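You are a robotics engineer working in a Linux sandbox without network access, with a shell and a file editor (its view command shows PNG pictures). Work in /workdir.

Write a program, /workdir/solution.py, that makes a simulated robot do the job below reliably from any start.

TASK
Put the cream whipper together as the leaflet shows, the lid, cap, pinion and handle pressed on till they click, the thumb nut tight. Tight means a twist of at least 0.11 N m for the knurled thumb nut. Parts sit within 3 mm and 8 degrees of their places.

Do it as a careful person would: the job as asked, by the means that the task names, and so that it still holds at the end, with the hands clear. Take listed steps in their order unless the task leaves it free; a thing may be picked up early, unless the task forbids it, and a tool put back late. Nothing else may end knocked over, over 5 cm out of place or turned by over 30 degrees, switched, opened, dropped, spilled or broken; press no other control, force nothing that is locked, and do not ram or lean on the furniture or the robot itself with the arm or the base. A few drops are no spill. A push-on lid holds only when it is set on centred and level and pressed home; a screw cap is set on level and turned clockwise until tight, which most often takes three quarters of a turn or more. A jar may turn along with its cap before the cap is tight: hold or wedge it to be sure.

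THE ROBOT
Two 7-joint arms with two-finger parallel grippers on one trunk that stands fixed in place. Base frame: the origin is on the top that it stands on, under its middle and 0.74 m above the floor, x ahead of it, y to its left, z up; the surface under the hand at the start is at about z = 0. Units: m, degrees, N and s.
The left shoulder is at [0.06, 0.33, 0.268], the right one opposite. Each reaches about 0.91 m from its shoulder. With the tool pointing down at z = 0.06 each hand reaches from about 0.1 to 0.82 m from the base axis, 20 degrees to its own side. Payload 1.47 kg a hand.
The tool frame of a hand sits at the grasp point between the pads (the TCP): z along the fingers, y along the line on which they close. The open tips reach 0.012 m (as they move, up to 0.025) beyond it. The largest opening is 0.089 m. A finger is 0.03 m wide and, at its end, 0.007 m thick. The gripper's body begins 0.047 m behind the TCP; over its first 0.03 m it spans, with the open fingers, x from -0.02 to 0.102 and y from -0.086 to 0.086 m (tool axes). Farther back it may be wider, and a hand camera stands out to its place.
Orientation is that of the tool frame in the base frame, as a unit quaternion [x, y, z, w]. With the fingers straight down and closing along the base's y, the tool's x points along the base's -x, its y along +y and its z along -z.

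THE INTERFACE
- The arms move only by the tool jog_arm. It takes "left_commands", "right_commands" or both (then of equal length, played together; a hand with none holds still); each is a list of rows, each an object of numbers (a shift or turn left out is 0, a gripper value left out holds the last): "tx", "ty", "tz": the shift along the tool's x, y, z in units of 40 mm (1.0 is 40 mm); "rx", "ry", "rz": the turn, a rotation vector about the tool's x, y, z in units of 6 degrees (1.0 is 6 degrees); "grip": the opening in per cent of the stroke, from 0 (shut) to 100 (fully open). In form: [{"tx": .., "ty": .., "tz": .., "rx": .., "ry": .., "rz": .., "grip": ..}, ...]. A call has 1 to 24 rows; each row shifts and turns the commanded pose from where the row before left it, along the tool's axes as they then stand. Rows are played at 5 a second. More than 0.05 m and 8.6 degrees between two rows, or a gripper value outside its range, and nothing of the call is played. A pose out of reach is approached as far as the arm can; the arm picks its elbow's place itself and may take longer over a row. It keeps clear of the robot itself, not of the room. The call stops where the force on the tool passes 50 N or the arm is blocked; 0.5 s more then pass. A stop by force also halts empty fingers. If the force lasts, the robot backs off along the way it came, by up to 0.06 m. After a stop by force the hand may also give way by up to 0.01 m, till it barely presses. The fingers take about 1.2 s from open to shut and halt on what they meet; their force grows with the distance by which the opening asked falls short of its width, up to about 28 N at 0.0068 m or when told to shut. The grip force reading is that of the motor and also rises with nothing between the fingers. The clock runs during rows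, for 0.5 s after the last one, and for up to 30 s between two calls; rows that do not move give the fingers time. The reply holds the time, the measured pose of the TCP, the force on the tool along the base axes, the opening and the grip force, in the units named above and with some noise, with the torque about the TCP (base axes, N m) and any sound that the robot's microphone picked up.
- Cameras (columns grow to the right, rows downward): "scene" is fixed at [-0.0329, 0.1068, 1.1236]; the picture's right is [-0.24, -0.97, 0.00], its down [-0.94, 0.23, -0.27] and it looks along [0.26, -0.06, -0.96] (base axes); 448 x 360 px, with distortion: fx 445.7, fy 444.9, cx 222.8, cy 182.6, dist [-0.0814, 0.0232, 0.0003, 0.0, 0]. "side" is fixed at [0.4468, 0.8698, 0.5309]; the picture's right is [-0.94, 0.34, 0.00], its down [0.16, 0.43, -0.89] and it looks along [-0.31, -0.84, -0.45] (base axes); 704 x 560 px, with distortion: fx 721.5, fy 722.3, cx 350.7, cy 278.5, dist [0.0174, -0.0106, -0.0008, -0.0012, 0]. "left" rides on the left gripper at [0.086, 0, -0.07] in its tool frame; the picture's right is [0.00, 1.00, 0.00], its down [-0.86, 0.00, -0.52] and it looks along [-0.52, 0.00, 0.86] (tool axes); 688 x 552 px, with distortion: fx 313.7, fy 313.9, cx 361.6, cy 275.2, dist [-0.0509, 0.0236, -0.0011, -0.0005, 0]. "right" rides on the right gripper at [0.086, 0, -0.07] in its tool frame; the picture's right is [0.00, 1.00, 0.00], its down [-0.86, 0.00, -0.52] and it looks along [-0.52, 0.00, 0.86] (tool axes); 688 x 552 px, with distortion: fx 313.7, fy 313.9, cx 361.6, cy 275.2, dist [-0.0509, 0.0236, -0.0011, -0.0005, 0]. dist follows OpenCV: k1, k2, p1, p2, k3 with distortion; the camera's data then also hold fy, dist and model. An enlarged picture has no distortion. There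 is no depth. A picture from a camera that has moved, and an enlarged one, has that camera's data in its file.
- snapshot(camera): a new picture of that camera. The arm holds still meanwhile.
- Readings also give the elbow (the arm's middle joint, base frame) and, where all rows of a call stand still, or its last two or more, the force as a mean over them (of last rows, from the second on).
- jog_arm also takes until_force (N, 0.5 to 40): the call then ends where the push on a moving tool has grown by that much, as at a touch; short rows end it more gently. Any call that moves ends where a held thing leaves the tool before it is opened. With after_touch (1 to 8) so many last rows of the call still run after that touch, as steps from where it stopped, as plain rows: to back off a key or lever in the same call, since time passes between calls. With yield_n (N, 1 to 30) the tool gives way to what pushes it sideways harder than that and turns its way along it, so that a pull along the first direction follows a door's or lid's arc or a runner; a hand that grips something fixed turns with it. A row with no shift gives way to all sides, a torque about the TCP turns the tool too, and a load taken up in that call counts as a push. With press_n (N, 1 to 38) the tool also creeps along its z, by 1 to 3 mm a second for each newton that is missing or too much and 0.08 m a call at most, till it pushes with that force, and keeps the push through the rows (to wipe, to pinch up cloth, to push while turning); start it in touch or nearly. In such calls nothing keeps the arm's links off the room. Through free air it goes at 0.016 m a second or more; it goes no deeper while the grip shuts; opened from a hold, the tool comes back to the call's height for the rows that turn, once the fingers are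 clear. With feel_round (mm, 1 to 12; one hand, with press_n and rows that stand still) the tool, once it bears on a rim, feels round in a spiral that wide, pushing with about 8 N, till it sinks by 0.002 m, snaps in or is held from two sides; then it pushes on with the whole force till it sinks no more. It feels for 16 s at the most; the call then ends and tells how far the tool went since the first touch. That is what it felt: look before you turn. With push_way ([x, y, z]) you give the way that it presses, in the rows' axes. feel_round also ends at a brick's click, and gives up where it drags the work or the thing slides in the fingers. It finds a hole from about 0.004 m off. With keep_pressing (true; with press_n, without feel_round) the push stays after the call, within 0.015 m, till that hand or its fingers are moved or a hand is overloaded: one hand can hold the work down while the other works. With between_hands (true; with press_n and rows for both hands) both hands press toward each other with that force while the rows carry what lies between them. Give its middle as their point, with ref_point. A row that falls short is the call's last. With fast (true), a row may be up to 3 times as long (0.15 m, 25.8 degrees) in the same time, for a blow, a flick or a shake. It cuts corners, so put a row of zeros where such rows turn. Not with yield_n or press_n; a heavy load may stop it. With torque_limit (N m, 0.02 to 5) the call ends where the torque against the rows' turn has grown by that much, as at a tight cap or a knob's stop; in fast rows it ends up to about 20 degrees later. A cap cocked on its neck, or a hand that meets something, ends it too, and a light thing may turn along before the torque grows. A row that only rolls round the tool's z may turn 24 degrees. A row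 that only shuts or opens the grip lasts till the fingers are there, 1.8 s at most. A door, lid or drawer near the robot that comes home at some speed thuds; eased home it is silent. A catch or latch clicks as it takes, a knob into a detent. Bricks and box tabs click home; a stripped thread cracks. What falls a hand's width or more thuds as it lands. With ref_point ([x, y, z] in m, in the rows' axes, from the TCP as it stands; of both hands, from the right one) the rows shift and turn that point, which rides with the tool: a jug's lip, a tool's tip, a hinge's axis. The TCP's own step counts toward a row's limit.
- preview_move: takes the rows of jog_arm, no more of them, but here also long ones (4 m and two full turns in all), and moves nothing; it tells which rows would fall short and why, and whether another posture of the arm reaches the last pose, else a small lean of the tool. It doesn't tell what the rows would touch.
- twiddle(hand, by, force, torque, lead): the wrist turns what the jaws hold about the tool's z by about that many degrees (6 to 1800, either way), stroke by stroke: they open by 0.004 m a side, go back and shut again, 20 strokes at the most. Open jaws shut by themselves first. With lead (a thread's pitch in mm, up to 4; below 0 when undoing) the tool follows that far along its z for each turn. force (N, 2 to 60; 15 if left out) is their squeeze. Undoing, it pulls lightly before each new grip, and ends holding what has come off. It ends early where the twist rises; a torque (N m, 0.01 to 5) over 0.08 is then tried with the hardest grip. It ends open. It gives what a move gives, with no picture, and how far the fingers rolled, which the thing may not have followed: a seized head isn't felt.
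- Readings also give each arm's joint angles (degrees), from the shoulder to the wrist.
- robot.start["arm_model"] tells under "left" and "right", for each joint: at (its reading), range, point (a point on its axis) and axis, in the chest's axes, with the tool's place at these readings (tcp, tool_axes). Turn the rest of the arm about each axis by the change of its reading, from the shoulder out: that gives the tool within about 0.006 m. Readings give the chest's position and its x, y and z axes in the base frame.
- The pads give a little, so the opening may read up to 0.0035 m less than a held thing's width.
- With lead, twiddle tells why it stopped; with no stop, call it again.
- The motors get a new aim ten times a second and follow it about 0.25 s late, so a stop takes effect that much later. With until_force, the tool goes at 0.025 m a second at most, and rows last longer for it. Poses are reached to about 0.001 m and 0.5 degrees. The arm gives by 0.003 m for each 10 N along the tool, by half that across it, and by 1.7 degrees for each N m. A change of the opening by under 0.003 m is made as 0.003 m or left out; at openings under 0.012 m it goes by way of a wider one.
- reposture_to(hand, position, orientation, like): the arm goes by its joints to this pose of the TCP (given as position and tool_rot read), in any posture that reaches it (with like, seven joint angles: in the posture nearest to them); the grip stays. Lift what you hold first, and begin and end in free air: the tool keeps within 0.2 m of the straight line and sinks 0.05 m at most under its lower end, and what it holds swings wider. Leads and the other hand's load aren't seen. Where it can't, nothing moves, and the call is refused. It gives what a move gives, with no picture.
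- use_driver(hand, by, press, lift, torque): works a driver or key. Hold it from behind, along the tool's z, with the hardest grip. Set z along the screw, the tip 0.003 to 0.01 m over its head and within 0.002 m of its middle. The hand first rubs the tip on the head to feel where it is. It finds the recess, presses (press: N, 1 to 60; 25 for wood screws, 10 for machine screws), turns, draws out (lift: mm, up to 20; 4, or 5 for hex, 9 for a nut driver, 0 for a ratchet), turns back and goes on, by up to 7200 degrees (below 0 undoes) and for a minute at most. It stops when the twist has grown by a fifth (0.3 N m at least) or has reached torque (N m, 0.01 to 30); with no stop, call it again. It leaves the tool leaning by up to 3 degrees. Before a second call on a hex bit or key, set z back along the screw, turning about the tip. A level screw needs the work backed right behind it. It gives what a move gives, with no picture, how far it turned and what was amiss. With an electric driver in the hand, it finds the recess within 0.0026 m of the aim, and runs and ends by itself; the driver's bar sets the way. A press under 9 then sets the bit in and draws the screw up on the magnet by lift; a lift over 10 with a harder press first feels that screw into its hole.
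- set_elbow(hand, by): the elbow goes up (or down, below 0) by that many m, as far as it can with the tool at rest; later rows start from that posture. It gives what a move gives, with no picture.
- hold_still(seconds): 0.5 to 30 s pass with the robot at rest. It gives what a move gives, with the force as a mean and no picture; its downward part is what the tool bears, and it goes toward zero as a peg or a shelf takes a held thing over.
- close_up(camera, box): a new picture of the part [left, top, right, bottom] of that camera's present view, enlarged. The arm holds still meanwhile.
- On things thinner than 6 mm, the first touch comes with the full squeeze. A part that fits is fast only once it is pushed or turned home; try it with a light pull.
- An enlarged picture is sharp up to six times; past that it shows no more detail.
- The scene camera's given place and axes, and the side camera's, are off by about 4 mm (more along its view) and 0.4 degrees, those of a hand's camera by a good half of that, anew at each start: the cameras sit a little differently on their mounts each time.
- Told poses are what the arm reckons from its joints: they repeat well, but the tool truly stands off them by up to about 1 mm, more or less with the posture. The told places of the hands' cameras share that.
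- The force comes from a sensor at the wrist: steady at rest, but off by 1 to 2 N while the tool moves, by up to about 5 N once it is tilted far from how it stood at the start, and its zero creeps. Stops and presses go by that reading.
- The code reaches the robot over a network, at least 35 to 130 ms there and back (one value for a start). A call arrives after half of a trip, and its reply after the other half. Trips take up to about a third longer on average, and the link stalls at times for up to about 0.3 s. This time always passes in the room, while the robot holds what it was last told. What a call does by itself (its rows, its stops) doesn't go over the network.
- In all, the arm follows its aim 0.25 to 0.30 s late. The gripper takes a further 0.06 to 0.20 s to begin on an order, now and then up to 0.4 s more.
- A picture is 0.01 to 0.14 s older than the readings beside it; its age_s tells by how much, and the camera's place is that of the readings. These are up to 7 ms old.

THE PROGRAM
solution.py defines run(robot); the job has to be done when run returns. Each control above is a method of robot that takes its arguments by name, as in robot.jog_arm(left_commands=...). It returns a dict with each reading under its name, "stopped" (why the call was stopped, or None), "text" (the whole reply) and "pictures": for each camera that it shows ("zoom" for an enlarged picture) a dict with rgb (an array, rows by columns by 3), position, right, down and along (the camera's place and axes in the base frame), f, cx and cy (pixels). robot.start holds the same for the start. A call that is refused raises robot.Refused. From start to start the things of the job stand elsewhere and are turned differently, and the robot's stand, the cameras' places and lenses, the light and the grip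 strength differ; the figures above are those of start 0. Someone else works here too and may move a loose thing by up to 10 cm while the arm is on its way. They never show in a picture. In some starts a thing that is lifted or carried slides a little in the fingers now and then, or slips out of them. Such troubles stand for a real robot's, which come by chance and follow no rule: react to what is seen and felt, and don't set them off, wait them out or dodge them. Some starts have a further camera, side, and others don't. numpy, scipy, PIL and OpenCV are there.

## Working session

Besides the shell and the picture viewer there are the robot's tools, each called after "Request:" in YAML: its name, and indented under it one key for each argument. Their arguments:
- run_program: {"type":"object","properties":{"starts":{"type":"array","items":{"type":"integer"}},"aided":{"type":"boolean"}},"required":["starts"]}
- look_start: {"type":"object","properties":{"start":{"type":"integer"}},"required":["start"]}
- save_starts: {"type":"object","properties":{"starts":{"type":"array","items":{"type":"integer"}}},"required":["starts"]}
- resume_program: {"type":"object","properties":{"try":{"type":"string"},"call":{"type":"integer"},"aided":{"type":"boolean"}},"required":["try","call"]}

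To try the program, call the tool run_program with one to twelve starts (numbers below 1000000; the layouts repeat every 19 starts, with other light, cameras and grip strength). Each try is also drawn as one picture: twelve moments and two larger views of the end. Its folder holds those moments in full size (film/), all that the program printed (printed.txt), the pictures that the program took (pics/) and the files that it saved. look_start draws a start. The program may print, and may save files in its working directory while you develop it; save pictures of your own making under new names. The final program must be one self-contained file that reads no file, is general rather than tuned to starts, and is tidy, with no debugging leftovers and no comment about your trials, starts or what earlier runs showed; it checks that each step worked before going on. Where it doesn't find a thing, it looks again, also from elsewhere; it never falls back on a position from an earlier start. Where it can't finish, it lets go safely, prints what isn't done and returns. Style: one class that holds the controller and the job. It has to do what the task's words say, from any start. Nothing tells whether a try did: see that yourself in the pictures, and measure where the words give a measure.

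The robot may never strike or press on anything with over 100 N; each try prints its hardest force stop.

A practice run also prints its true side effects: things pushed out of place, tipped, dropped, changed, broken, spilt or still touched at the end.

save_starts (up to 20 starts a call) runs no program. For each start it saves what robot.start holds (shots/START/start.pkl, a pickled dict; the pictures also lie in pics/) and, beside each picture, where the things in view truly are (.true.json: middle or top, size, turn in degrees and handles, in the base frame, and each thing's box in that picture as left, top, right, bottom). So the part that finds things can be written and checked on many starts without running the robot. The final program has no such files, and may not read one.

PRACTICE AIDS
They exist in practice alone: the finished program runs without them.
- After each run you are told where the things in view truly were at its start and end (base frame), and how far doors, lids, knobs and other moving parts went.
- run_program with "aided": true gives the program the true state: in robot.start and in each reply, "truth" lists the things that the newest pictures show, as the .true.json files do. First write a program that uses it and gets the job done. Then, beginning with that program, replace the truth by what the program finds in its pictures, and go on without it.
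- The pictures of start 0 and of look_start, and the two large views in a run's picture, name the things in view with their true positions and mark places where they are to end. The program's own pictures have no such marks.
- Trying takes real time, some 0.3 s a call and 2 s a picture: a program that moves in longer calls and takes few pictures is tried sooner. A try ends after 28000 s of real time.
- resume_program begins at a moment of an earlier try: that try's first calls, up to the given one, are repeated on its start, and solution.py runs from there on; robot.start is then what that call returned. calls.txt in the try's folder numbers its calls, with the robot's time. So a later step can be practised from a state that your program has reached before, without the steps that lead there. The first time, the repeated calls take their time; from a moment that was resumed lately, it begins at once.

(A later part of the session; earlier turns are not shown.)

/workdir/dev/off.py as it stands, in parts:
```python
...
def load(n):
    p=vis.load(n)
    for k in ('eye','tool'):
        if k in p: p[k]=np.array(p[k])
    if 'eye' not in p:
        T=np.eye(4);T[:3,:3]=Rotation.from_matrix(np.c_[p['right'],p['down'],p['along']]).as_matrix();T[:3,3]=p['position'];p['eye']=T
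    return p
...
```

Request:
run_program:
  starts: [200,201,202,203,204,205,206,207,208,209]

```text
start 200: the program ran to its end; ended at 998 s after 523 calls; force stops 0; side effects: none; picture: runs/037_start200/film.png
truly, at the start (base frame, m): whipper jar middle [0.293, -0.103, 0.055], turned -54.0 degrees; wooden dasher middle [0.357, 0.072, 0.062], turned 87.0 degrees; rubber sealing ring middle [0.265, 0.381, 0.004], turned -70.0 degrees; black spacer middle [0.115, -0.153, 0.005], turned -93.0 degrees; crank wheel middle [0.194, -0.43, 0.012], turned 130.0 degrees; whipper lid middle [0.467, -0.374, 0.028], turned 140.0 degrees; strainer cap middle [0.478, -0.19, 0.009], turned 60.0 degrees; brass pinion middle [0.446, 0.176, 0.01], turned -48.0 degrees; knurled thumb nut middle [0.416, -0.147, 0.008], turned -30.0 degrees; crank handle middle [0.444, 0.013, 0.009], turned 18.0 degrees
truly, at the end (base frame, m): whipper jar middle [0.289, -0.103, 0.055], turned -53.0 degrees; wooden dasher middle [0.289, -0.103, 0.071], turned -11.0 degrees; rubber sealing ring middle [0.288, -0.103, 0.098], turned 50.0 degrees; black spacer middle [0.249, -0.127, 0.121], turned -133.0 degrees; crank wheel middle [0.249, -0.127, 0.137], turned -151.0 degrees; whipper lid middle [0.289, -0.103, 0.13], turned -149.0 degrees; strainer cap middle [0.28, -0.066, 0.125], turned 41.0 degrees; brass pinion middle [0.289, -0.103, 0.131], turned -36.0 degrees; knurled thumb nut middle [0.249, -0.127, 0.151], turned 90.0 degrees; crank handle middle [0.226, -0.14, 0.158], turned -113.0 degrees
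Setback: the nut does not go on.
The whipper is put together.

start 201: the program ran to its end; ended at 927 s after 510 calls; force stops 0; side effects: none; picture: runs/037_start201/film.png
truly, at the start (base frame, m): whipper jar middle [0.127, 0.057, 0.055], turned 170.0 degrees; wooden dasher middle [0.302, 0.174, 0.062], turned -94.0 degrees; rubber sealing ring middle [0.227, 0.322, 0.004], turned 72.0 degrees; black spacer middle [0.369, 0.085, 0.005], turned -170.0 degrees; crank wheel middle [0.408, -0.354, 0.012], turned 144.0 degrees; whipper lid middle [0.38, -0.192, 0.028], turned -13.0 degrees; strainer cap middle [0.281, -0.282, 0.009], turned 177.0 degrees; brass pinion middle [0.095, -0.121, 0.01], turned 34.0 degrees; knurled thumb nut middle [0.235, -0.178, 0.008], turned -82.0 degrees; crank handle middle [0.402, -0.032, 0.009], turned -105.0 degrees; whipper leaflet middle [0.625, -0.114, 0.133], turned -90.0 degrees
truly, at the end (base frame, m): whipper jar middle [0.135, 0.071, 0.055], turned 165.0 degrees; wooden dasher middle [0.135, 0.071, 0.071], turned -123.0 degrees; rubber sealing ring middle [0.135, 0.07, 0.098], turned 47.0 degrees; black spacer middle [0.167, 0.104, 0.121], turned -76.0 degrees; crank wheel middle [0.167, 0.104, 0.137], turned 48.0 degrees; whipper lid middle [0.135, 0.071, 0.13], turned 46.0 degrees; strainer cap middle [0.153, 0.037, 0.125], turned -167.0 degrees; brass pinion middle [0.135, 0.071, 0.131], turned -21.0 degrees; knurled thumb nut middle [0.167, 0.104, 0.151], turned 76.0 degrees; crank handle middle [0.185, 0.124, 0.158], turned 21.0 degrees
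Setback: the fingers missed the cap.
Setback: the spacer does not go on.
The whipper is put together.

start 202: the program ran to its end; ended at 971 s after 511 calls; force stops 0; side effects: none; picture: runs/037_start202/film.png
truly, at the start (base frame, m): whipper jar middle [0.396, -0.001, 0.055], turned 157.0 degrees; wooden dasher middle [0.143, 0.054, 0.062], turned 75.0 degrees; rubber sealing ring middle [0.441, 0.337, 0.004], turned 167.0 degrees; black spacer middle [0.207, -0.105, 0.005], turned -81.0 degrees; crank wheel middle [0.243, -0.391, 0.012], turned -129.0 degrees; whipper lid middle [0.438, -0.47, 0.028], turned 94.0 degrees; strainer cap middle [0.385, -0.184, 0.009], turned -77.0 degrees; brass pinion middle [0.371, 0.146, 0.01], turned 103.0 degrees; knurled thumb nut middle [0.443, -0.284, 0.008], turned 180.0 degrees; crank handle middle [0.425, 0.221, 0.009], turned -142.0 degrees; whipper leaflet middle [0.599, -0.071, 0.133], turned -93.0 degrees
truly, at the end (base frame, m): whipper jar middle [0.398, -0.004, 0.055], turned 149.0 degrees; wooden dasher middle [0.398, -0.004, 0.071], turned 117.0 degrees; rubber sealing ring middle [0.397, -0.005, 0.098], turned 58.0 degrees; black spacer middle [0.365, -0.035, 0.121], turned -160.0 degrees; crank wheel middle [0.365, -0.035, 0.137], turned -136.0 degrees; whipper lid middle [0.398, -0.004, 0.13], turned -137.0 degrees; strainer cap middle [0.382, 0.03, 0.125], turned -23.0 degrees; brass pinion middle [0.398, -0.004, 0.131], turned -26.0 degrees; knurled thumb nut middle [0.364, -0.035, 0.151], turned 13.0 degrees; crank handle middle [0.345, -0.054, 0.158], turned 47.0 degrees
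Setback: the spacer has slipped out of the fingers.
The whipper is put together.

start 203: the program ran to its end; ended at 874 s after 482 calls; force stops 0; side effects: none; picture: runs/037_start203/film.png
truly, at the start (base frame, m): whipper jar middle [0.184, -0.095, 0.055], turned 29.0 degrees; wooden dasher middle [0.424, 0.165, 0.062], turned 171.0 degrees; rubber sealing ring middle [0.344, 0.402, 0.004], turned 111.0 degrees; black spacer middle [0.421, 0.018, 0.005], turned 18.0 degrees; crank wheel middle [0.256, -0.454, 0.012], turned -152.0 degrees; whipper lid middle [0.394, -0.263, 0.028], turned 10.0 degrees; strainer cap middle [0.39, -0.156, 0.009], turned 37.0 degrees; brass pinion middle [0.312, 0.094, 0.01], turned 141.0 degrees; knurled thumb nut middle [0.39, -0.365, 0.008], turned -112.0 degrees; crank handle middle [0.236, 0.115, 0.009], turned 33.0 degrees; whipper leaflet middle [0.668, -0.079, 0.133], turned -73.0 degrees; cream pancheon middle [0.682, -0.56, 0.04], turned -90.0 degrees
truly, at the end (base frame, m): whipper jar middle [0.186, -0.093, 0.055], turned 26.0 degrees; wooden dasher middle [0.186, -0.093, 0.071], turned 56.0 degrees; rubber sealing ring middle [0.186, -0.093, 0.098], turned 8.0 degrees; black spacer middle [0.214, -0.129, 0.121], turned 173.0 degrees; crank wheel middle [0.213, -0.129, 0.137], turned -53.0 degrees; whipper lid middle [0.186, -0.093, 0.13], turned -53.0 degrees; strainer cap middle [0.15, -0.105, 0.125], turned 93.0 degrees; brass pinion middle [0.186, -0.093, 0.131], turned -25.0 degrees; knurled thumb nut middle [0.214, -0.13, 0.151], turned 32.0 degrees; crank handle middle [0.23, -0.151, 0.158], turned -10.0 degrees
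The whipper is put together.

start 204: the program ran to its end; ended at 924 s after 514 calls; force stops 0; side effects: none; picture: runs/037_start204/film.png
truly, at the start (base frame, m): whipper jar middle [0.42, -0.049, 0.055], turned -79.0 degrees; wooden dasher middle [0.508, 0.267, 0.062], turned 59.0 degrees; rubber sealing ring middle [0.241, 0.343, 0.004], turned 108.0 degrees; black spacer middle [0.258, -0.001, 0.005], turned 101.0 degrees; crank wheel middle [0.303, -0.423, 0.012], turned -85.0 degrees; whipper lid middle [0.349, -0.216, 0.028], turned -9.0 degrees; strainer cap middle [0.463, -0.306, 0.009], turned -135.0 degrees; brass pinion middle [0.229, 0.062, 0.01], turned -78.0 degrees; knurled thumb nut middle [0.145, 0.042, 0.008], turned -35.0 degrees; crank handle middle [0.451, 0.113, 0.009], turned 61.0 degrees; whipper leaflet middle [0.686, -0.014, 0.133], turned -92.0 degrees
truly, at the end (base frame, m): whipper jar middle [0.417, -0.05, 0.055], turned -79.0 degrees; wooden dasher middle [0.417, -0.05, 0.071], turned -49.0 degrees; rubber sealing ring middle [0.417, -0.05, 0.098], turned 109.0 degrees; black spacer middle [0.372, -0.042, 0.121], turned -37.0 degrees; crank wheel middle [0.372, -0.043, 0.137], turned 173.0 degrees; whipper lid middle [0.417, -0.05, 0.13], turned 171.0 degrees; strainer cap middle [0.434, -0.016, 0.125], turned 42.0 degrees; brass pinion middle [0.417, -0.05, 0.131], turned 7.0 degrees; knurled thumb nut middle [0.371, -0.042, 0.151], turned 115.0 degrees; crank handle middle [0.345, -0.039, 0.158], turned -7.0 degrees
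Setback: the fingers do not get round the ring.
The whipper is put together.

start 205: the program ran to its end; ended at 1038 s after 535 calls; force stops 0; side effects: none; picture: runs/037_start205/film.png
truly, at the start (base frame, m): whipper jar middle [0.363, -0.058, 0.055], turned 164.0 degrees; wooden dasher middle [0.089, 0.127, 0.062], turned -136.0 degrees; rubber sealing ring middle [0.362, 0.34, 0.004], turned 57.0 degrees; black spacer middle [0.309, -0.371, 0.005], turned -11.0 degrees; crank wheel middle [0.193, -0.241, 0.012], turned -129.0 degrees; whipper lid middle [0.348, -0.24, 0.028], turned -94.0 degrees; strainer cap middle [0.237, -0.089, 0.009], turned 155.0 degrees; brass pinion middle [0.233, -0.026, 0.01], turned 109.0 degrees; knurled thumb nut middle [0.252, 0.085, 0.008], turned -18.0 degrees; crank handle middle [0.19, 0.077, 0.009], turned -63.0 degrees; whipper leaflet middle [0.621, -0.018, 0.133], turned -87.0 degrees
truly, at the end (base frame, m): whipper jar middle [0.362, -0.061, 0.055], turned 163.0 degrees; wooden dasher middle [0.362, -0.061, 0.071], turned -91.0 degrees; rubber sealing ring middle [0.361, -0.062, 0.098], turned 37.0 degrees; black spacer middle [0.36, -0.107, 0.121], turned -174.0 degrees; crank wheel middle [0.361, -0.107, 0.137], turned -88.0 degrees; whipper lid middle [0.362, -0.061, 0.13], turned -92.0 degrees; strainer cap middle [0.326, -0.048, 0.125], turned 133.0 degrees; brass pinion middle [0.362, -0.061, 0.131], turned -83.0 degrees; knurled thumb nut middle [0.361, -0.107, 0.151], turned -134.0 degrees; crank handle middle [0.362, -0.134, 0.158], turned 140.0 degrees
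Setback: the dasher is not where it was.
The whipper is put together.

start 206: the program ran to its end; ended at 1028 s after 553 calls; force stops 0; side effects: none; picture: runs/037_start206/film.png
truly, at the start (base frame, m): whipper jar middle [0.135, 0.048, 0.055], turned -18.0 degrees; wooden dasher middle [0.45, 0.206, 0.062], turned -40.0 degrees; rubber sealing ring middle [0.377, 0.48, 0.004], turned -129.0 degrees; black spacer middle [0.397, -0.046, 0.005], turned 88.0 degrees; crank wheel middle [0.118, -0.161, 0.012], turned 44.0 degrees; whipper lid middle [0.393, -0.201, 0.028], turned -155.0 degrees; strainer cap middle [0.299, -0.063, 0.009], turned -174.0 degrees; brass pinion middle [0.184, 0.157, 0.01], turned -87.0 degrees; knurled thumb nut middle [0.358, -0.343, 0.008], turned 11.0 degrees; crank handle middle [0.273, 0.045, 0.009], turned -17.0 degrees; whipper leaflet middle [0.687, 0.098, 0.133], turned -82.0 degrees
truly, at the end (base frame, m): whipper jar middle [0.132, 0.05, 0.055], turned -20.0 degrees; wooden dasher middle [0.133, 0.049, 0.071], turned 19.0 degrees; rubber sealing ring middle [0.133, 0.05, 0.098], turned 108.0 degrees; black spacer middle [0.15, 0.092, 0.121], turned 84.0 degrees; crank wheel middle [0.15, 0.092, 0.137], turned 68.0 degrees; whipper lid middle [0.132, 0.05, 0.13], turned 68.0 degrees; strainer cap middle [0.161, 0.025, 0.125], turned 44.0 degrees; brass pinion middle [0.133, 0.049, 0.131], turned -58.0 degrees; knurled thumb nut middle [0.15, 0.092, 0.151], turned -123.0 degrees; crank handle middle [0.16, 0.117, 0.158], turned 132.0 degrees
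Setback: the lid has slipped out of the fingers.
Setback: there is no room to take the pinion.
Setback: there is no room to take the pinion.
The whipper is put together.

start 207: the program ran to its end; ended at 1009 s after 538 calls; force stops 0; side effects: none; picture: runs/037_start207/film.png
truly, at the start (base frame, m): whipper jar middle [0.212, 0.094, 0.055], turned -136.0 degrees; wooden dasher middle [0.381, 0.166, 0.062], turned 153.0 degrees; rubber sealing ring middle [0.35, 0.449, 0.004], turned -148.0 degrees; black spacer middle [0.3, -0.327, 0.005], turned -80.0 degrees; crank wheel middle [0.433, -0.404, 0.012], turned 104.0 degrees; whipper lid middle [0.304, -0.137, 0.028], turned -128.0 degrees; strainer cap middle [0.241, -0.424, 0.009], turned -45.0 degrees; brass pinion middle [0.37, 0.281, 0.01], turned 55.0 degrees; knurled thumb nut middle [0.085, -0.036, 0.008], turned -149.0 degrees; crank handle middle [0.224, 0.274, 0.009], turned 43.0 degrees; whipper leaflet middle [0.584, -0.009, 0.133], turned -90.0 degrees; cream pancheon middle [0.632, -0.51, 0.04], turned -90.0 degrees
truly, at the end (base frame, m): whipper jar middle [0.213, 0.095, 0.055], turned -137.0 degrees; wooden dasher middle [0.213, 0.095, 0.071], turned 18.0 degrees; rubber sealing ring middle [0.214, 0.095, 0.098], turned 109.0 degrees; black spacer middle [0.253, 0.117, 0.121], turned -84.0 degrees; crank wheel middle [0.253, 0.117, 0.137], turned 27.0 degrees; whipper lid middle [0.213, 0.095, 0.13], turned 29.0 degrees; strainer cap middle [0.22, 0.057, 0.125], turned -49.0 degrees; brass pinion middle [0.213, 0.095, 0.131], turned 13.0 degrees; knurled thumb nut middle [0.254, 0.117, 0.151], turned -6.0 degrees; crank handle middle [0.277, 0.129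, 0.158], turned -111.0 degrees
Setback: the nut does not go on.
The whipper is put together.

start 208: the program ran to its end; ended at 917 s after 482 calls; force stops 0; side effects: none; picture: runs/037_start208/film.png
truly, at the start (base frame, m): whipper jar middle [0.313, 0.062, 0.055], turned -1.0 degrees; wooden dasher middle [0.241, 0.198, 0.062], turned -131.0 degrees; rubber sealing ring middle [0.324, 0.412, 0.004], turned -159.0 degrees; black spacer middle [0.482, 0.214, 0.005], turned -125.0 degrees; crank wheel middle [0.18, -0.289, 0.012], turned -180.0 degrees; whipper lid middle [0.455, -0.05, 0.028], turned 8.0 degrees; strainer cap middle [0.473, 0.081, 0.009], turned -89.0 degrees; brass pinion middle [0.104, 0.183, 0.01], turned -11.0 degrees; knurled thumb nut middle [0.155, -0.045, 0.008], turned 153.0 degrees; crank handle middle [0.243, 0.535, 0.009], turned 130.0 degrees; whipper leaflet middle [0.642, 0.225, 0.133], turned -91.0 degrees
truly, at the end (base frame, m): whipper jar middle [0.314, 0.064, 0.055], turned 0.0 degrees; wooden dasher middle [0.314, 0.064, 0.071], turned -121.0 degrees; rubber sealing ring middle [0.313, 0.064, 0.098], turned -119.0 degrees; black spacer middle [0.359, 0.057, 0.121], turned 136.0 degrees; crank wheel middle [0.359, 0.057, 0.137], turned -12.0 degrees; whipper lid middle [0.314, 0.064, 0.13], turned -9.0 degrees; strainer cap middle [0.296, 0.031, 0.125], turned -50.0 degrees; brass pinion middle [0.314, 0.064, 0.131], turned 110.0 degrees; knurled thumb nut middle [0.359, 0.057, 0.151], turned 121.0 degrees; crank handle middle [0.385, 0.051, 0.158], turned -139.0 degrees
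The whipper is put together.

start 209: the program ran to its end; ended at 1044 s after 530 calls; force stops 0; side effects: none; picture: runs/037_start209/film.png
truly, at the start (base frame, m): whipper jar middle [0.316, 0.116, 0.055], turned 81.0 degrees; wooden dasher middle [0.133, 0.176, 0.062], turned 81.0 degrees; rubber sealing ring middle [0.197, 0.333, 0.004], turned -69.0 degrees; black spacer middle [0.206, 0.087, 0.005], turned -172.0 degrees; crank wheel middle [0.168, -0.042, 0.012], turned -123.0 degrees; whipper lid middle [0.306, -0.137, 0.028], turned 20.0 degrees; strainer cap middle [0.307, -0.278, 0.009], turned -74.0 degrees; brass pinion middle [0.156, -0.169, 0.01], turned -133.0 degrees; knurled thumb nut middle [0.44, -0.376, 0.008], turned 3.0 degrees; crank handle middle [0.107, 0.043, 0.009], turned 142.0 degrees; whipper leaflet middle [0.563, -0.02, 0.133], turned -87.0 degrees; cream pancheon middle [0.582, -0.46, 0.04], turned -90.0 degrees
truly, at the end (base frame, m): whipper jar middle [0.31, 0.112, 0.055], turned 78.0 degrees; wooden dasher middle [0.31, 0.113, 0.071], turned 93.0 degrees; rubber sealing ring middle [0.31, 0.113, 0.098], turned -131.0 degrees; black spacer middle [0.297, 0.156, 0.121], turned 83.0 degrees; crank wheel middle [0.297, 0.156, 0.137], turned 105.0 degrees; whipper lid middle [0.31, 0.112, 0.13], turned 106.0 degrees; strainer cap middle [0.347, 0.111, 0.125], turned 143.0 degrees; brass pinion middle [0.31, 0.113, 0.131], turned 78.0 degrees; knurled thumb nut middle [0.297, 0.157, 0.151], turned 151.0 degrees; crank handle middle [0.29, 0.182, 0.158], turned -35.0 degrees
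Setback: the fingers missed the ring.
The whipper is put together.
```

View /workdir/runs/037_start201/film.png

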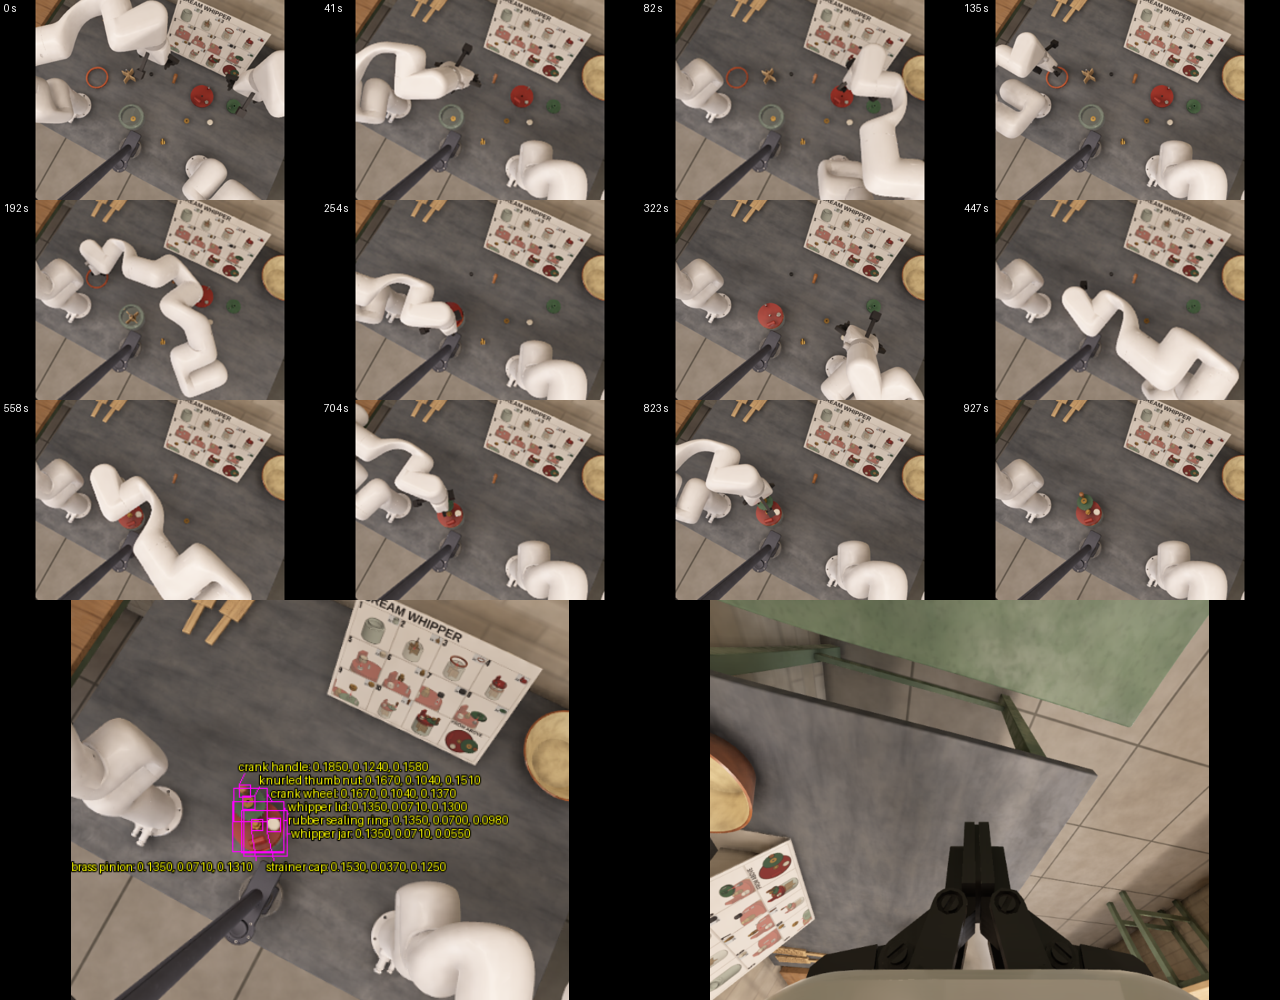

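```bash
cd /workdir; ls runs/037_start201 runs/037_start201/film; ls runs/037_start201/pics | wc -l; ls runs/037_start201/pics | head -8; cat runs/037_start201/printed.txt; cat dev/mont.py
```

```text
runs/037_start201:
calls.txt
film
film.png
pics
printed.txt
solution.py

runs/037_start201/film:
00_0s.png
01_41s.png
02_82s.png
03_135s.png
04_192s.png
05_254s.png
06_322s.png
07_447s.png
08_558s.png
09_704s.png
10_823s.png
11_927s.png
290
000_left.json
000_left.png
000_right.json
000_right.png
000_scene.json
000_scene.png
000_side.json
000_side.png
Setback: the fingers missed the cap.
Setback: the spacer does not go on.
The whipper is put together.
import sys,cv2,numpy as np
# usage: mont.py out cols scale rot files...
out,cols,sc,rot=sys.argv[1],int(sys.argv[2]),float(sys.argv[3]),int(sys.argv[4])
ims=[]
for f in sys.argv[5:]:
    i=cv2.imread(f)
    if rot: i=cv2.rotate(i,cv2.ROTATE_180)
    i=cv2.resize(i,None,fx=sc,fy=sc,interpolation=cv2.INTER_AREA if sc<1 else cv2.INTER_CUBIC)
    cv2.putText(i,'/'.join(f.split('/')[-2:])[-34:-4],(3,12),0,0.4,(0,255,255),1)
    ims.append(i)
H=max(i.shape[0] for i in ims);W=max(i.shape[1] for i in ims)
M=np.zeros((H*((len(ims)+cols-1)//cols),W*cols,3),np.uint8)
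for k,i in enumerate(ims): M[k//cols*H:k//cols*H+i.shape[0],k%cols*W:k%cols*W+i.shape[1]]=i
cv2.imwrite(out,M)
```

```bash
cd /workdir; . dev/env; cat > dev/pl.py <<'EOF'
import sys, json, glob, numpy as np
# pl.py run x y radius : pictures whose axis meets the table near there
run, x, y, r = sys.argv[1], *map(float, sys.argv[2:5])
for f in sorted(glob.glob(f'/workdir/runs/{run}/pics/*.json')):
    if 'true' in f: continue
    d = json.load(open(f))
    if 'position' not in d or 'scene' in f or 'side' in f: continue
    p, a, rt, dn = (np.array(d[k]) for k in ('position', 'along', 'right', 'down'))
    ray = a + rt * (344 - d['cx']) / d['f'] + dn * (276 - d['cy']) / d['f']
    hit = p + ray * (0.01 - p[2]) / ray[2]
    if np.hypot(hit[0] - x, hit[1] - y) < r: print(f.split('/')[-1][:-5], (hit[:2] * 1000).round(), 'cam z', round(p[2], 3), 'f', round(d['f']))
EOF
echo 201; python3 dev/pl.py 037_start201 .281 -.282 .13 | tail -8; echo 204; python3 dev/pl.py 037_start204 .241 .343 .13 | tail -9; echo 209; python3 dev/pl.py 037_start209 .197 .333 .13 | tail -9; echo 205;  python3 dev/pl.py 037_start205 .089 .127 .13 | head -12
```

```text
201
071_zoom [ 375. -196.] cam z 0.329 f 1235
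075_zoom [ 373. -197.] cam z 0.209 f 874
244_zoom [ 282. -279.] cam z 0.148 f 1074
261_right [ 218. -257.] cam z 0.442 f 314
262_zoom [ 198. -288.] cam z 0.442 f 1695
268_zoom [ 205. -288.] cam z 0.112 f 1026
450_zoom [ 234. -174.] cam z 0.153 f 1080
456_zoom [ 221. -207.] cam z 0.143 f 800
204
096_zoom [234. 336.] cam z 0.33 f 1253
100_zoom [232. 333.] cam z 0.21 f 892
106_zoom [232. 350.] cam z 0.209 f 892
112_zoom [247. 341.] cam z 0.21 f 893
158_zoom [252. 349.] cam z 0.148 f 666
173_left [177. 365.] cam z 0.442 f 314
174_zoom [211. 270.] cam z 0.442 f 1494
185_zoom [224. 281.] cam z 0.148 f 668
191_zoom [196. 268.] cam z 0.139 f 536
209
162_zoom [223. 328.] cam z 0.114 f 654
182_left [128. 343.] cam z 0.441 f 314
183_zoom [222. 280.] cam z 0.441 f 1466
197_zoom [231. 290.] cam z 0.148 f 623
204_zoom [201. 277.] cam z 0.138 f 495
207_zoom [217. 206.] cam z 0.255 f 499
484_zoom [220. 340.] cam z 0.308 f 773
488_zoom [233. 308.] cam z 0.273 f 776
489_zoom [251. 260.] cam z 0.273 f 913
205
022_zoom [188.  51.] cam z 0.442 f 1641
033_zoom [ 55. 140.] cam z 0.441 f 1442
038_zoom [171.  96.] cam z 0.441 f 1672
039_zoom [183.  71.] cam z 0.441 f 1695
047_zoom [183.  81.] cam z 0.441 f 1674
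058_zoom [178.  88.] cam z 0.441 f 1666
059_zoom [189.  83.] cam z 0.441 f 1666
065_right [212. 125.] cam z 0.441 f 314
066_zoom [184.  80.] cam z 0.441 f 1691
139_zoom [ 70. 141.] cam z 0.237 f 804
152_left [ 23. 152.] cam z 0.442 f 314
153_zoom [ 55. 186.] cam z 0.442 f 1708
```

```bash
cd /workdir; . dev/env; cd runs; python3 ../dev/mont.py /tmp/m.png 4 .42 0 037_start201/pics/{244_zoom,261_right,262_zoom,268_zoom}.png 037_start204/pics/{158_zoom,173_left,174_zoom,185_zoom}.png 037_start209/pics/{162_zoom,182_left,183_zoom,197_zoom}.png 037_start205/pics/{033_zoom,139_zoom,152_left,153_zoom}.png; sed -n 240,262p 037_start201/calls.txt | tr '\n' ';'; echo;  sed -n 155,174p 037_start204/calls.txt | tr '\n' ';'; echo; sed -n 158,183p 037_start209/calls.txt | tr '\n' ';'
```

```text
240 342.4 s jog_arm;241 342.5 s close_up;242 344.2 s preview_move;243 349.6 s jog_arm;244 350.9 s jog_arm;245 351.0 s close_up;246 351.2 s close_up;247 353.6 s jog_arm;248 353.7 s close_up;249 354.0 s close_up;250 355.4 s jog_arm;251 357.3 s jog_arm;252 358.4 s jog_arm;253 359.8 s jog_arm;254 360.8 s jog_arm;255 362.2 s jog_arm;256 363.7 s reposture_to;257 363.8 s preview_move;258 365.1 s jog_arm;259 366.1 s jog_arm;260 367.1 s jog_arm;261 369.2 s jog_arm;262 371.2 s jog_arm;
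155 222.4 s reposture_to;156 222.4 s preview_move;157 224.6 s jog_arm;158 224.7 s close_up;159 225.6 s jog_arm;160 228.0 s jog_arm;161 229.4 s jog_arm;162 230.4 s jog_arm;163 231.8 s jog_arm;164 231.8 s close_up;165 232.3 s preview_move;166 237.7 s jog_arm;167 240.1 s jog_arm;168 240.2 s close_up;169 240.4 s close_up;170 243.9 s jog_arm;171 243.9 s close_up;172 244.1 s close_up;173 245.5 s jog_arm;174 247.2 s jog_arm;
158 254.0 s jog_arm;159 256.5 s reposture_to;160 258.1 s jog_arm;161 258.2 s preview_move;162 260.9 s jog_arm;163 262.5 s jog_arm;164 262.6 s close_up;165 263.6 s jog_arm;166 266.0 s jog_arm;167 267.5 s jog_arm;168 268.6 s jog_arm;169 270.0 s jog_arm;170 270.1 s close_up;171 270.8 s preview_move;172 275.0 s jog_arm;173 275.1 s close_up;174 275.4 s close_up;175 279.1 s jog_arm;176 279.2 s close_up;177 279.4 s close_up;178 280.9 s jog_arm;179 282.5 s jog_arm;180 283.8 s jog_arm;181 285.2 s jog_arm;182 286.3 s jog_arm;183 286.4 s close_up;
```

View /tmp/m.png

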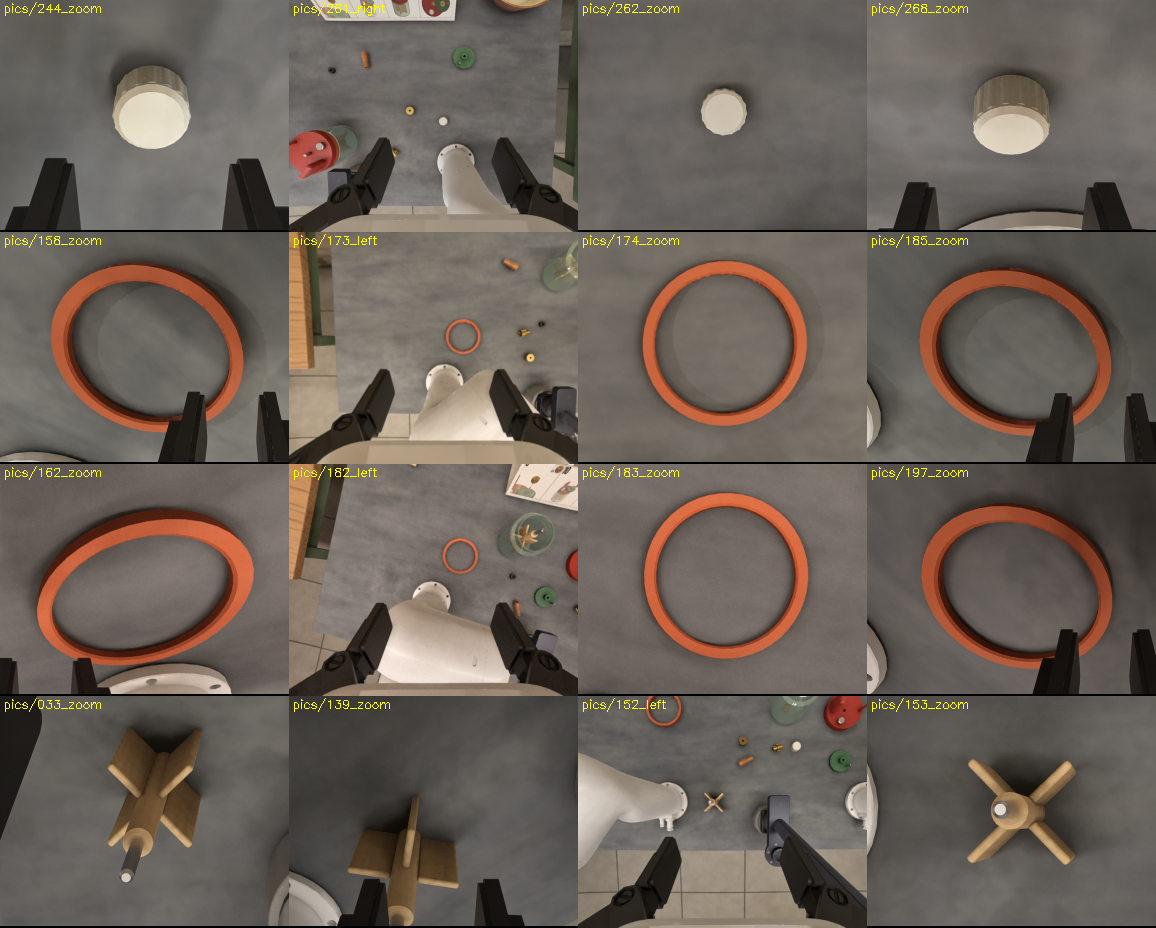

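Request:
run_program:
  starts: [210,211,212,213,214,215,216,217,218]

```text
start 210: the program ran to its end; ended at 1035 s after 538 calls; force stops 0; side effects: none; picture: runs/038_start210/film.png
truly, at the start (base frame, m): whipper jar middle [0.296, 0.096, 0.055], turned 125.0 degrees; wooden dasher middle [0.221, 0.271, 0.062], turned -87.0 degrees; rubber sealing ring middle [0.271, 0.428, 0.004], turned 175.0 degrees; black spacer middle [0.154, 0.082, 0.005], turned 160.0 degrees; crank wheel middle [0.123, -0.014, 0.012], turned -84.0 degrees; whipper lid middle [0.308, -0.087, 0.028], turned -165.0 degrees; strainer cap middle [0.458, -0.111, 0.009], turned -171.0 degrees; brass pinion middle [0.348, 0.24, 0.01], turned -156.0 degrees; knurled thumb nut middle [0.454, 0.009, 0.008], turned 91.0 degrees; crank handle middle [0.083, 0.101, 0.009], turned 124.0 degrees; whipper leaflet middle [0.608, 0.083, 0.133], turned -93.0 degrees
truly, at the end (base frame, m): whipper jar middle [0.293, 0.097, 0.055], turned 119.0 degrees; wooden dasher middle [0.293, 0.097, 0.071], turned -116.0 degrees; rubber sealing ring middle [0.293, 0.097, 0.098], turned 150.0 degrees; black spacer middle [0.313, 0.138, 0.121], turned -107.0 degrees; crank wheel middle [0.313, 0.138, 0.137], turned 65.0 degrees; whipper lid middle [0.293, 0.097, 0.13], turned 64.0 degrees; strainer cap middle [0.32, 0.07, 0.125], turned 4.0 degrees; brass pinion middle [0.293, 0.097, 0.131], turned 55.0 degrees; knurled thumb nut middle [0.313, 0.138, 0.151], turned -27.0 degrees; crank handle middle [0.325, 0.162, 0.158], turned 28.0 degrees
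Setback: there is no room to take the handle.
The whipper is put together.

start 211: the program ran to its end; ended at 991 s after 547 calls; force stops 0; side effects: none; picture: runs/038_start211/film.png
truly, at the start (base frame, m): whipper jar middle [0.033, 0.16, 0.055], turned 58.0 degrees; wooden dasher middle [0.223, 0.346, 0.062], turned 103.0 degrees; rubber sealing ring middle [0.27, 0.519, 0.004], turned 100.0 degrees; black spacer middle [0.339, 0.03, 0.005], turned -170.0 degrees; crank wheel middle [0.195, -0.239, 0.012], turned 166.0 degrees; whipper lid middle [0.292, 0.125, 0.028], turned -6.0 degrees; strainer cap middle [0.118, -0.074, 0.009], turned 126.0 degrees; brass pinion middle [0.087, 0.427, 0.01], turned 97.0 degrees; knurled thumb nut middle [0.168, 0.151, 0.008], turned 111.0 degrees; crank handle middle [0.204, 0.229, 0.009], turned -177.0 degrees; whipper leaflet middle [0.512, 0.164, 0.133], turned -91.0 degrees
truly, at the end (base frame, m): whipper jar middle [0.034, 0.16, 0.055], turned 55.0 degrees; wooden dasher middle [0.034, 0.159, 0.071], turned 91.0 degrees; rubber sealing ring middle [0.034, 0.159, 0.098], turned -58.0 degrees; black spacer middle [-0.01, 0.17, 0.121], turned 26.0 degrees; crank wheel middle [-0.01, 0.17, 0.137], turned 169.0 degrees; whipper lid middle [0.034, 0.16, 0.13], turned 168.0 degrees; strainer cap middle [0.054, 0.192, 0.125], turned 84.0 degrees; brass pinion middle [0.034, 0.159, 0.131], turned 167.0 degrees; knurled thumb nut middle [-0.011, 0.17, 0.151], turned 93.0 degrees; crank handle middle [-0.037, 0.175, 0.158], turned 172.0 degrees
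Setback: the pinion does not go on.
Setback: the spacer does not go on.
The whipper is put together.

start 212: the program ran to its end; ended at 940 s after 514 calls; force stops 0; side effects: none; picture: runs/038_start212/film.png
truly, at the start (base frame, m): whipper jar middle [0.205, 0.067, 0.055], turned -144.0 degrees; wooden dasher middle [0.38, 0.193, 0.062], turned -57.0 degrees; rubber sealing ring middle [0.464, 0.404, 0.004], turned -83.0 degrees; black spacer middle [0.275, -0.053, 0.005], turned -165.0 degrees; crank wheel middle [0.483, -0.37, 0.012], turned 14.0 degrees; whipper lid middle [0.321, -0.21, 0.028], turned -6.0 degrees; strainer cap middle [0.338, -0.399, 0.009], turned 8.0 degrees; brass pinion middle [0.4, 0.017, 0.01], turned 72.0 degrees; knurled thumb nut middle [0.47, -0.056, 0.008], turned -47.0 degrees; crank handle middle [0.198, 0.238, 0.009], turned 117.0 degrees; whipper leaflet middle [0.663, -0.037, 0.133], turned -84.0 degrees
truly, at the end (base frame, m): whipper jar middle [0.209, 0.071, 0.055], turned -151.0 degrees; wooden dasher middle [0.209, 0.071, 0.071], turned 23.0 degrees; rubber sealing ring middle [0.21, 0.071, 0.098], turned -109.0 degrees; black spacer middle [0.254, 0.058, 0.121], turned 160.0 degrees; crank wheel middle [0.253, 0.058, 0.137], turned -20.0 degrees; whipper lid middle [0.209, 0.071, 0.13], turned -17.0 degrees; strainer cap middle [0.188, 0.04, 0.125], turned 122.0 degrees; brass pinion middle [0.209, 0.071, 0.131], turned 52.0 degrees; knurled thumb nut middle [0.253, 0.057, 0.151], turned 37.0 degrees; crank handle middle [0.279, 0.048, 0.158], turned -173.0 degrees
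Setback: the handle does not go on.
The whipper is put together.

start 213: the program ran to its end; ended at 1019 s after 564 calls; force stops 0; side effects: none; picture: runs/038_start213/film.png
truly, at the start (base frame, m): whipper jar middle [0.386, 0.112, 0.055], turned 115.0 degrees; wooden dasher middle [0.344, 0.308, 0.062], turned -82.0 degrees; rubber sealing ring middle [0.377, 0.481, 0.004], turned 126.0 degrees; black spacer middle [0.214, 0.029, 0.005], turned 105.0 degrees; crank wheel middle [0.279, -0.278, 0.012], turned 28.0 degrees; whipper lid middle [0.38, -0.156, 0.028], turned -3.0 degrees; strainer cap middle [0.394, -0.005, 0.009], turned 122.0 degrees; brass pinion middle [0.149, 0.069, 0.01], turned -133.0 degrees; knurled thumb nut middle [0.202, -0.034, 0.008], turned 1.0 degrees; crank handle middle [0.265, 0.154, 0.009], turned 133.0 degrees; whipper leaflet middle [0.631, 0.18, 0.133], turned -97.0 degrees
truly, at the end (base frame, m): whipper jar middle [0.386, 0.112, 0.055], turned 110.0 degrees; wooden dasher middle [0.386, 0.112, 0.071], turned -75.0 degrees; rubber sealing ring middle [0.385, 0.112, 0.098], turned 98.0 degrees; black spacer middle [0.366, 0.07, 0.121], turned 142.0 degrees; crank wheel middle [0.366, 0.07, 0.137], turned -113.0 degrees; whipper lid middle [0.386, 0.112, 0.13], turned -115.0 degrees; strainer cap middle [0.358, 0.138, 0.125], turned -162.0 degrees; brass pinion middle [0.386, 0.112, 0.131], turned 29.0 degrees; knurled thumb nut middle [0.366, 0.07, 0.151], turned -58.0 degrees; crank handle middle [0.356, 0.045, 0.158], turned 147.0 degrees
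Setback: the ring has slipped out of the fingers.
Setback: the cap does not go on.
Setback: the pinion has slipped out of the fingers.
The whipper is put together.

start 214: the program ran to its end; ended at 982 s after 525 calls; force stops 0; side effects: none; picture: runs/038_start214/film.png
truly, at the start (base frame, m): whipper jar middle [0.408, 0.106, 0.055], turned 89.0 degrees; wooden dasher middle [0.388, 0.244, 0.062], turned 53.0 degrees; rubber sealing ring middle [0.375, 0.424, 0.004], turned 66.0 degrees; black spacer middle [0.408, -0.014, 0.005], turned 130.0 degrees; crank wheel middle [0.182, -0.241, 0.012], turned 130.0 degrees; whipper lid middle [0.401, -0.248, 0.028], turned -133.0 degrees; strainer cap middle [0.388, -0.418, 0.009], turned -97.0 degrees; brass pinion middle [0.185, 0.062, 0.01], turned -144.0 degrees; knurled thumb nut middle [0.345, 0.0, 0.008], turned -128.0 degrees; crank handle middle [0.271, 0.083, 0.009], turned -29.0 degrees; whipper leaflet middle [0.663, 0.041, 0.133], turned -105.0 degrees
truly, at the end (base frame, m): whipper jar middle [0.403, 0.106, 0.055], turned 87.0 degrees; wooden dasher middle [0.403, 0.106, 0.071], turned -72.0 degrees; rubber sealing ring middle [0.403, 0.106, 0.098], turned 23.0 degrees; black spacer middle [0.421, 0.148, 0.121], turned 67.0 degrees; crank wheel middle [0.421, 0.148, 0.137], turned 69.0 degrees; whipper lid middle [0.403, 0.106, 0.13], turned 68.0 degrees; strainer cap middle [0.432, 0.081, 0.125], turned -179.0 degrees; brass pinion middle [0.403, 0.106, 0.131], turned -69.0 degrees; knurled thumb nut middle [0.421, 0.149, 0.151], turned 97.0 degrees; crank handle middle [0.43, 0.173, 0.158], turned -102.0 degrees
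The whipper is put together.

start 215: the program ran to its end; ended at 1875 s after 992 calls; force stops 0; side effects: none; picture: runs/038_start215/film.png
truly, at the start (base frame, m): whipper jar middle [0.363, -0.069, 0.055], turned -165.0 degrees; wooden dasher middle [0.35, 0.146, 0.062], turned -98.0 degrees; rubber sealing ring middle [0.209, 0.47, 0.004], turned -44.0 degrees; black spacer middle [0.259, 0.196, 0.005], turned 165.0 degrees; crank wheel middle [0.223, -0.409, 0.012], turned 125.0 degrees; whipper lid middle [0.181, -0.011, 0.028], turned 162.0 degrees; strainer cap middle [0.222, -0.279, 0.009], turned -55.0 degrees; brass pinion middle [0.481, 0.351, 0.01], turned -159.0 degrees; knurled thumb nut middle [0.241, -0.164, 0.008], turned 168.0 degrees; crank handle middle [0.159, 0.114, 0.009], turned -168.0 degrees; whipper leaflet middle [0.58, -0.042, 0.133], turned -84.0 degrees
truly, at the end (base frame, m): whipper jar middle [0.363, -0.069, 0.055], turned -166.0 degrees; wooden dasher middle [0.363, -0.069, 0.071], turned -80.0 degrees; rubber sealing ring middle [0.363, -0.068, 0.098], turned -83.0 degrees; black spacer middle [0.334, -0.034, 0.121], turned -157.0 degrees; crank wheel middle [0.334, -0.034, 0.137], turned 128.0 degrees; whipper lid middle [0.363, -0.069, 0.13], turned 130.0 degrees; strainer cap middle [0.398, -0.055, 0.125], turned 178.0 degrees; brass pinion middle [0.363, -0.069, 0.131], turned 176.0 degrees; knurled thumb nut middle [0.333, -0.033, 0.151], turned 172.0 degrees; crank handle middle [0.317, -0.012, 0.158], turned 177.0 degrees
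Setback: the dasher has slipped out of the fingers.
Setback: there is no room to take the dasher.
Setback: there is no room to take the dasher.
Setback: there is no room to take the dasher.
Setback: there is no room to take the dasher.
Setback: there is no room to take the dasher.
Setback: there is no room to take the dasher.
Setback: there is no room to take the dasher.
Setback: there is no room to take the dasher.
Setback: there is no room to take the dasher.
Setback: there is no room to take the dasher.
Setback: there is no room to take the dasher.
Setback: there is no room to take the dasher.
Setback: the dasher is not where it was.
Setback: there is no room to take the dasher.
Setback: the pinion lies badly in the fingers.
Setback: the pinion has slipped out of the fingers.
Setback: the pinion has slipped out of the fingers.
Setback: the nut lies badly in the fingers.
Setback: the nut has slipped out of the fingers.
Setback: the nut needs another grasp.
Setback: the nut has slipped out of the fingers.
Setback: the nut has slipped out of the fingers.
The whipper is put together.

start 216: the program ran to its end; ended at 1058 s after 559 calls; force stops 0; side effects: none; picture: runs/038_start216/film.png
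truly, at the start (base frame, m): whipper jar middle [0.238, 0.138, 0.055], turned 66.0 degrees; wooden dasher middle [0.415, 0.139, 0.062], turned 79.0 degrees; rubber sealing ring middle [0.439, 0.369, 0.004], turned -76.0 degrees; black spacer middle [0.458, 0.008, 0.005], turned -3.0 degrees; crank wheel middle [0.3, -0.333, 0.012], turned -108.0 degrees; whipper lid middle [0.287, -0.096, 0.028], turned 93.0 degrees; strainer cap middle [0.398, -0.116, 0.009], turned 158.0 degrees; brass pinion middle [0.257, 0.298, 0.01], turned -14.0 degrees; knurled thumb nut middle [0.228, -0.218, 0.008], turned -37.0 degrees; crank handle middle [0.379, 0.516, 0.009], turned 16.0 degrees; whipper leaflet middle [0.673, 0.252, 0.133], turned -100.0 degrees
truly, at the end (base frame, m): whipper jar middle [0.237, 0.151, 0.055], turned 55.0 degrees; wooden dasher middle [0.237, 0.151, 0.071], turned -81.0 degrees; rubber sealing ring middle [0.237, 0.151, 0.098], turned -142.0 degrees; black spacer middle [0.272, 0.181, 0.121], turned 104.0 degrees; crank wheel middle [0.272, 0.181, 0.137], turned 41.0 degrees; whipper lid middle [0.237, 0.151, 0.13], turned 40.0 degrees; strainer cap middle [0.251, 0.116, 0.125], turned -105.0 degrees; brass pinion middle [0.237, 0.151, 0.131], turned 126.0 degrees; knurled thumb nut middle [0.272, 0.181, 0.151], turned 126.0 degrees; crank handle middle [0.292, 0.198, 0.158], turned 61.0 degrees
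Setback: the dasher has slipped out of the fingers.
Setback: the cap has slipped out of the fingers.
The whipper is put together.

start 217: the program ran to its end; ended at 994 s after 547 calls; force stops 0; side effects: none; picture: runs/038_start217/film.png
truly, at the start (base frame, m): whipper jar middle [0.284, -0.005, 0.055], turned -44.0 degrees; wooden dasher middle [0.398, 0.198, 0.062], turned -161.0 degrees; rubber sealing ring middle [0.45, 0.383, 0.004], turned -99.0 degrees; black spacer middle [0.493, -0.295, 0.005], turned -62.0 degrees; crank wheel middle [0.367, -0.367, 0.012], turned 160.0 degrees; whipper lid middle [0.333, -0.195, 0.028], turned -14.0 degrees; strainer cap middle [0.485, -0.028, 0.009], turned 151.0 degrees; brass pinion middle [0.225, 0.259, 0.01], turned 97.0 degrees; knurled thumb nut middle [0.208, -0.186, 0.008], turned 2.0 degrees; crank handle middle [0.247, 0.155, 0.009], turned 133.0 degrees; whipper leaflet middle [0.66, 0.184, 0.133], turned -93.0 degrees; cream pancheon middle [0.682, -0.41, 0.04], turned -90.0 degrees
truly, at the end (base frame, m): whipper jar middle [0.288, -0.006, 0.055], turned -48.0 degrees; wooden dasher middle [0.288, -0.007, 0.071], turned 157.0 degrees; rubber sealing ring middle [0.289, -0.007, 0.098], turned -121.0 degrees; black spacer middle [0.315, -0.043, 0.121], turned 114.0 degrees; crank wheel middle [0.315, -0.043, 0.137], turned -54.0 degrees; whipper lid middle [0.288, -0.006, 0.13], turned -53.0 degrees; strainer cap middle [0.251, -0.018, 0.125], turned -12.0 degrees; brass pinion middle [0.288, -0.007, 0.131], turned -8.0 degrees; knurled thumb nut middle [0.315, -0.043, 0.151], turned -60.0 degrees; crank handle middle [0.331, -0.065, 0.158], turned -71.0 degrees
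Setback: the pinion is not where it was.
Setback: the wheel has slipped out of the fingers.
The whipper is put together.

start 218: the program ran to its end; ended at 1107 s after 603 calls; force stops 0; side effects: none; picture: runs/038_start218/film.png
truly, at the start (base frame, m): whipper jar middle [0.335, -0.041, 0.055], turned -6.0 degrees; wooden dasher middle [0.123, 0.202, 0.062], turned 166.0 degrees; rubber sealing ring middle [0.274, 0.218, 0.004], turned 129.0 degrees; black spacer middle [0.449, -0.089, 0.005], turned -61.0 degrees; crank wheel middle [0.231, -0.411, 0.012], turned 66.0 degrees; whipper lid middle [0.336, -0.233, 0.028], turned -35.0 degrees; strainer cap middle [0.387, -0.446, 0.009], turned 111.0 degrees; brass pinion middle [0.276, 0.058, 0.01], turned -35.0 degrees; knurled thumb nut middle [0.355, -0.37, 0.008], turned 175.0 degrees; crank handle middle [0.476, 0.009, 0.009], turned 5.0 degrees; whipper leaflet middle [0.647, -0.044, 0.133], turned -86.0 degrees; cream pancheon middle [0.682, -0.56, 0.04], turned -90.0 degrees
truly, at the end (base frame, m): whipper jar middle [0.336, -0.041, 0.055], turned -9.0 degrees; wooden dasher middle [0.336, -0.042, 0.071], turned 174.0 degrees; rubber sealing ring middle [0.337, -0.041, 0.098], turned -94.0 degrees; black spacer middle [0.318, -0.083, 0.121], turned -107.0 degrees; crank wheel middle [0.318, -0.083, 0.137], turned -113.0 degrees; whipper lid middle [0.336, -0.041, 0.13], turned -113.0 degrees; strainer cap middle [0.308, -0.016, 0.125], turned -173.0 degrees; brass pinion middle [0.336, -0.042, 0.131], turned -155.0 degrees; knurled thumb nut middle [0.318, -0.084, 0.151], turned -99.0 degrees; crank handle middle [0.308, -0.108, 0.158], turned -36.0 degrees
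Setback: the pinion has slipped out of the fingers.
The whipper is put together.
```

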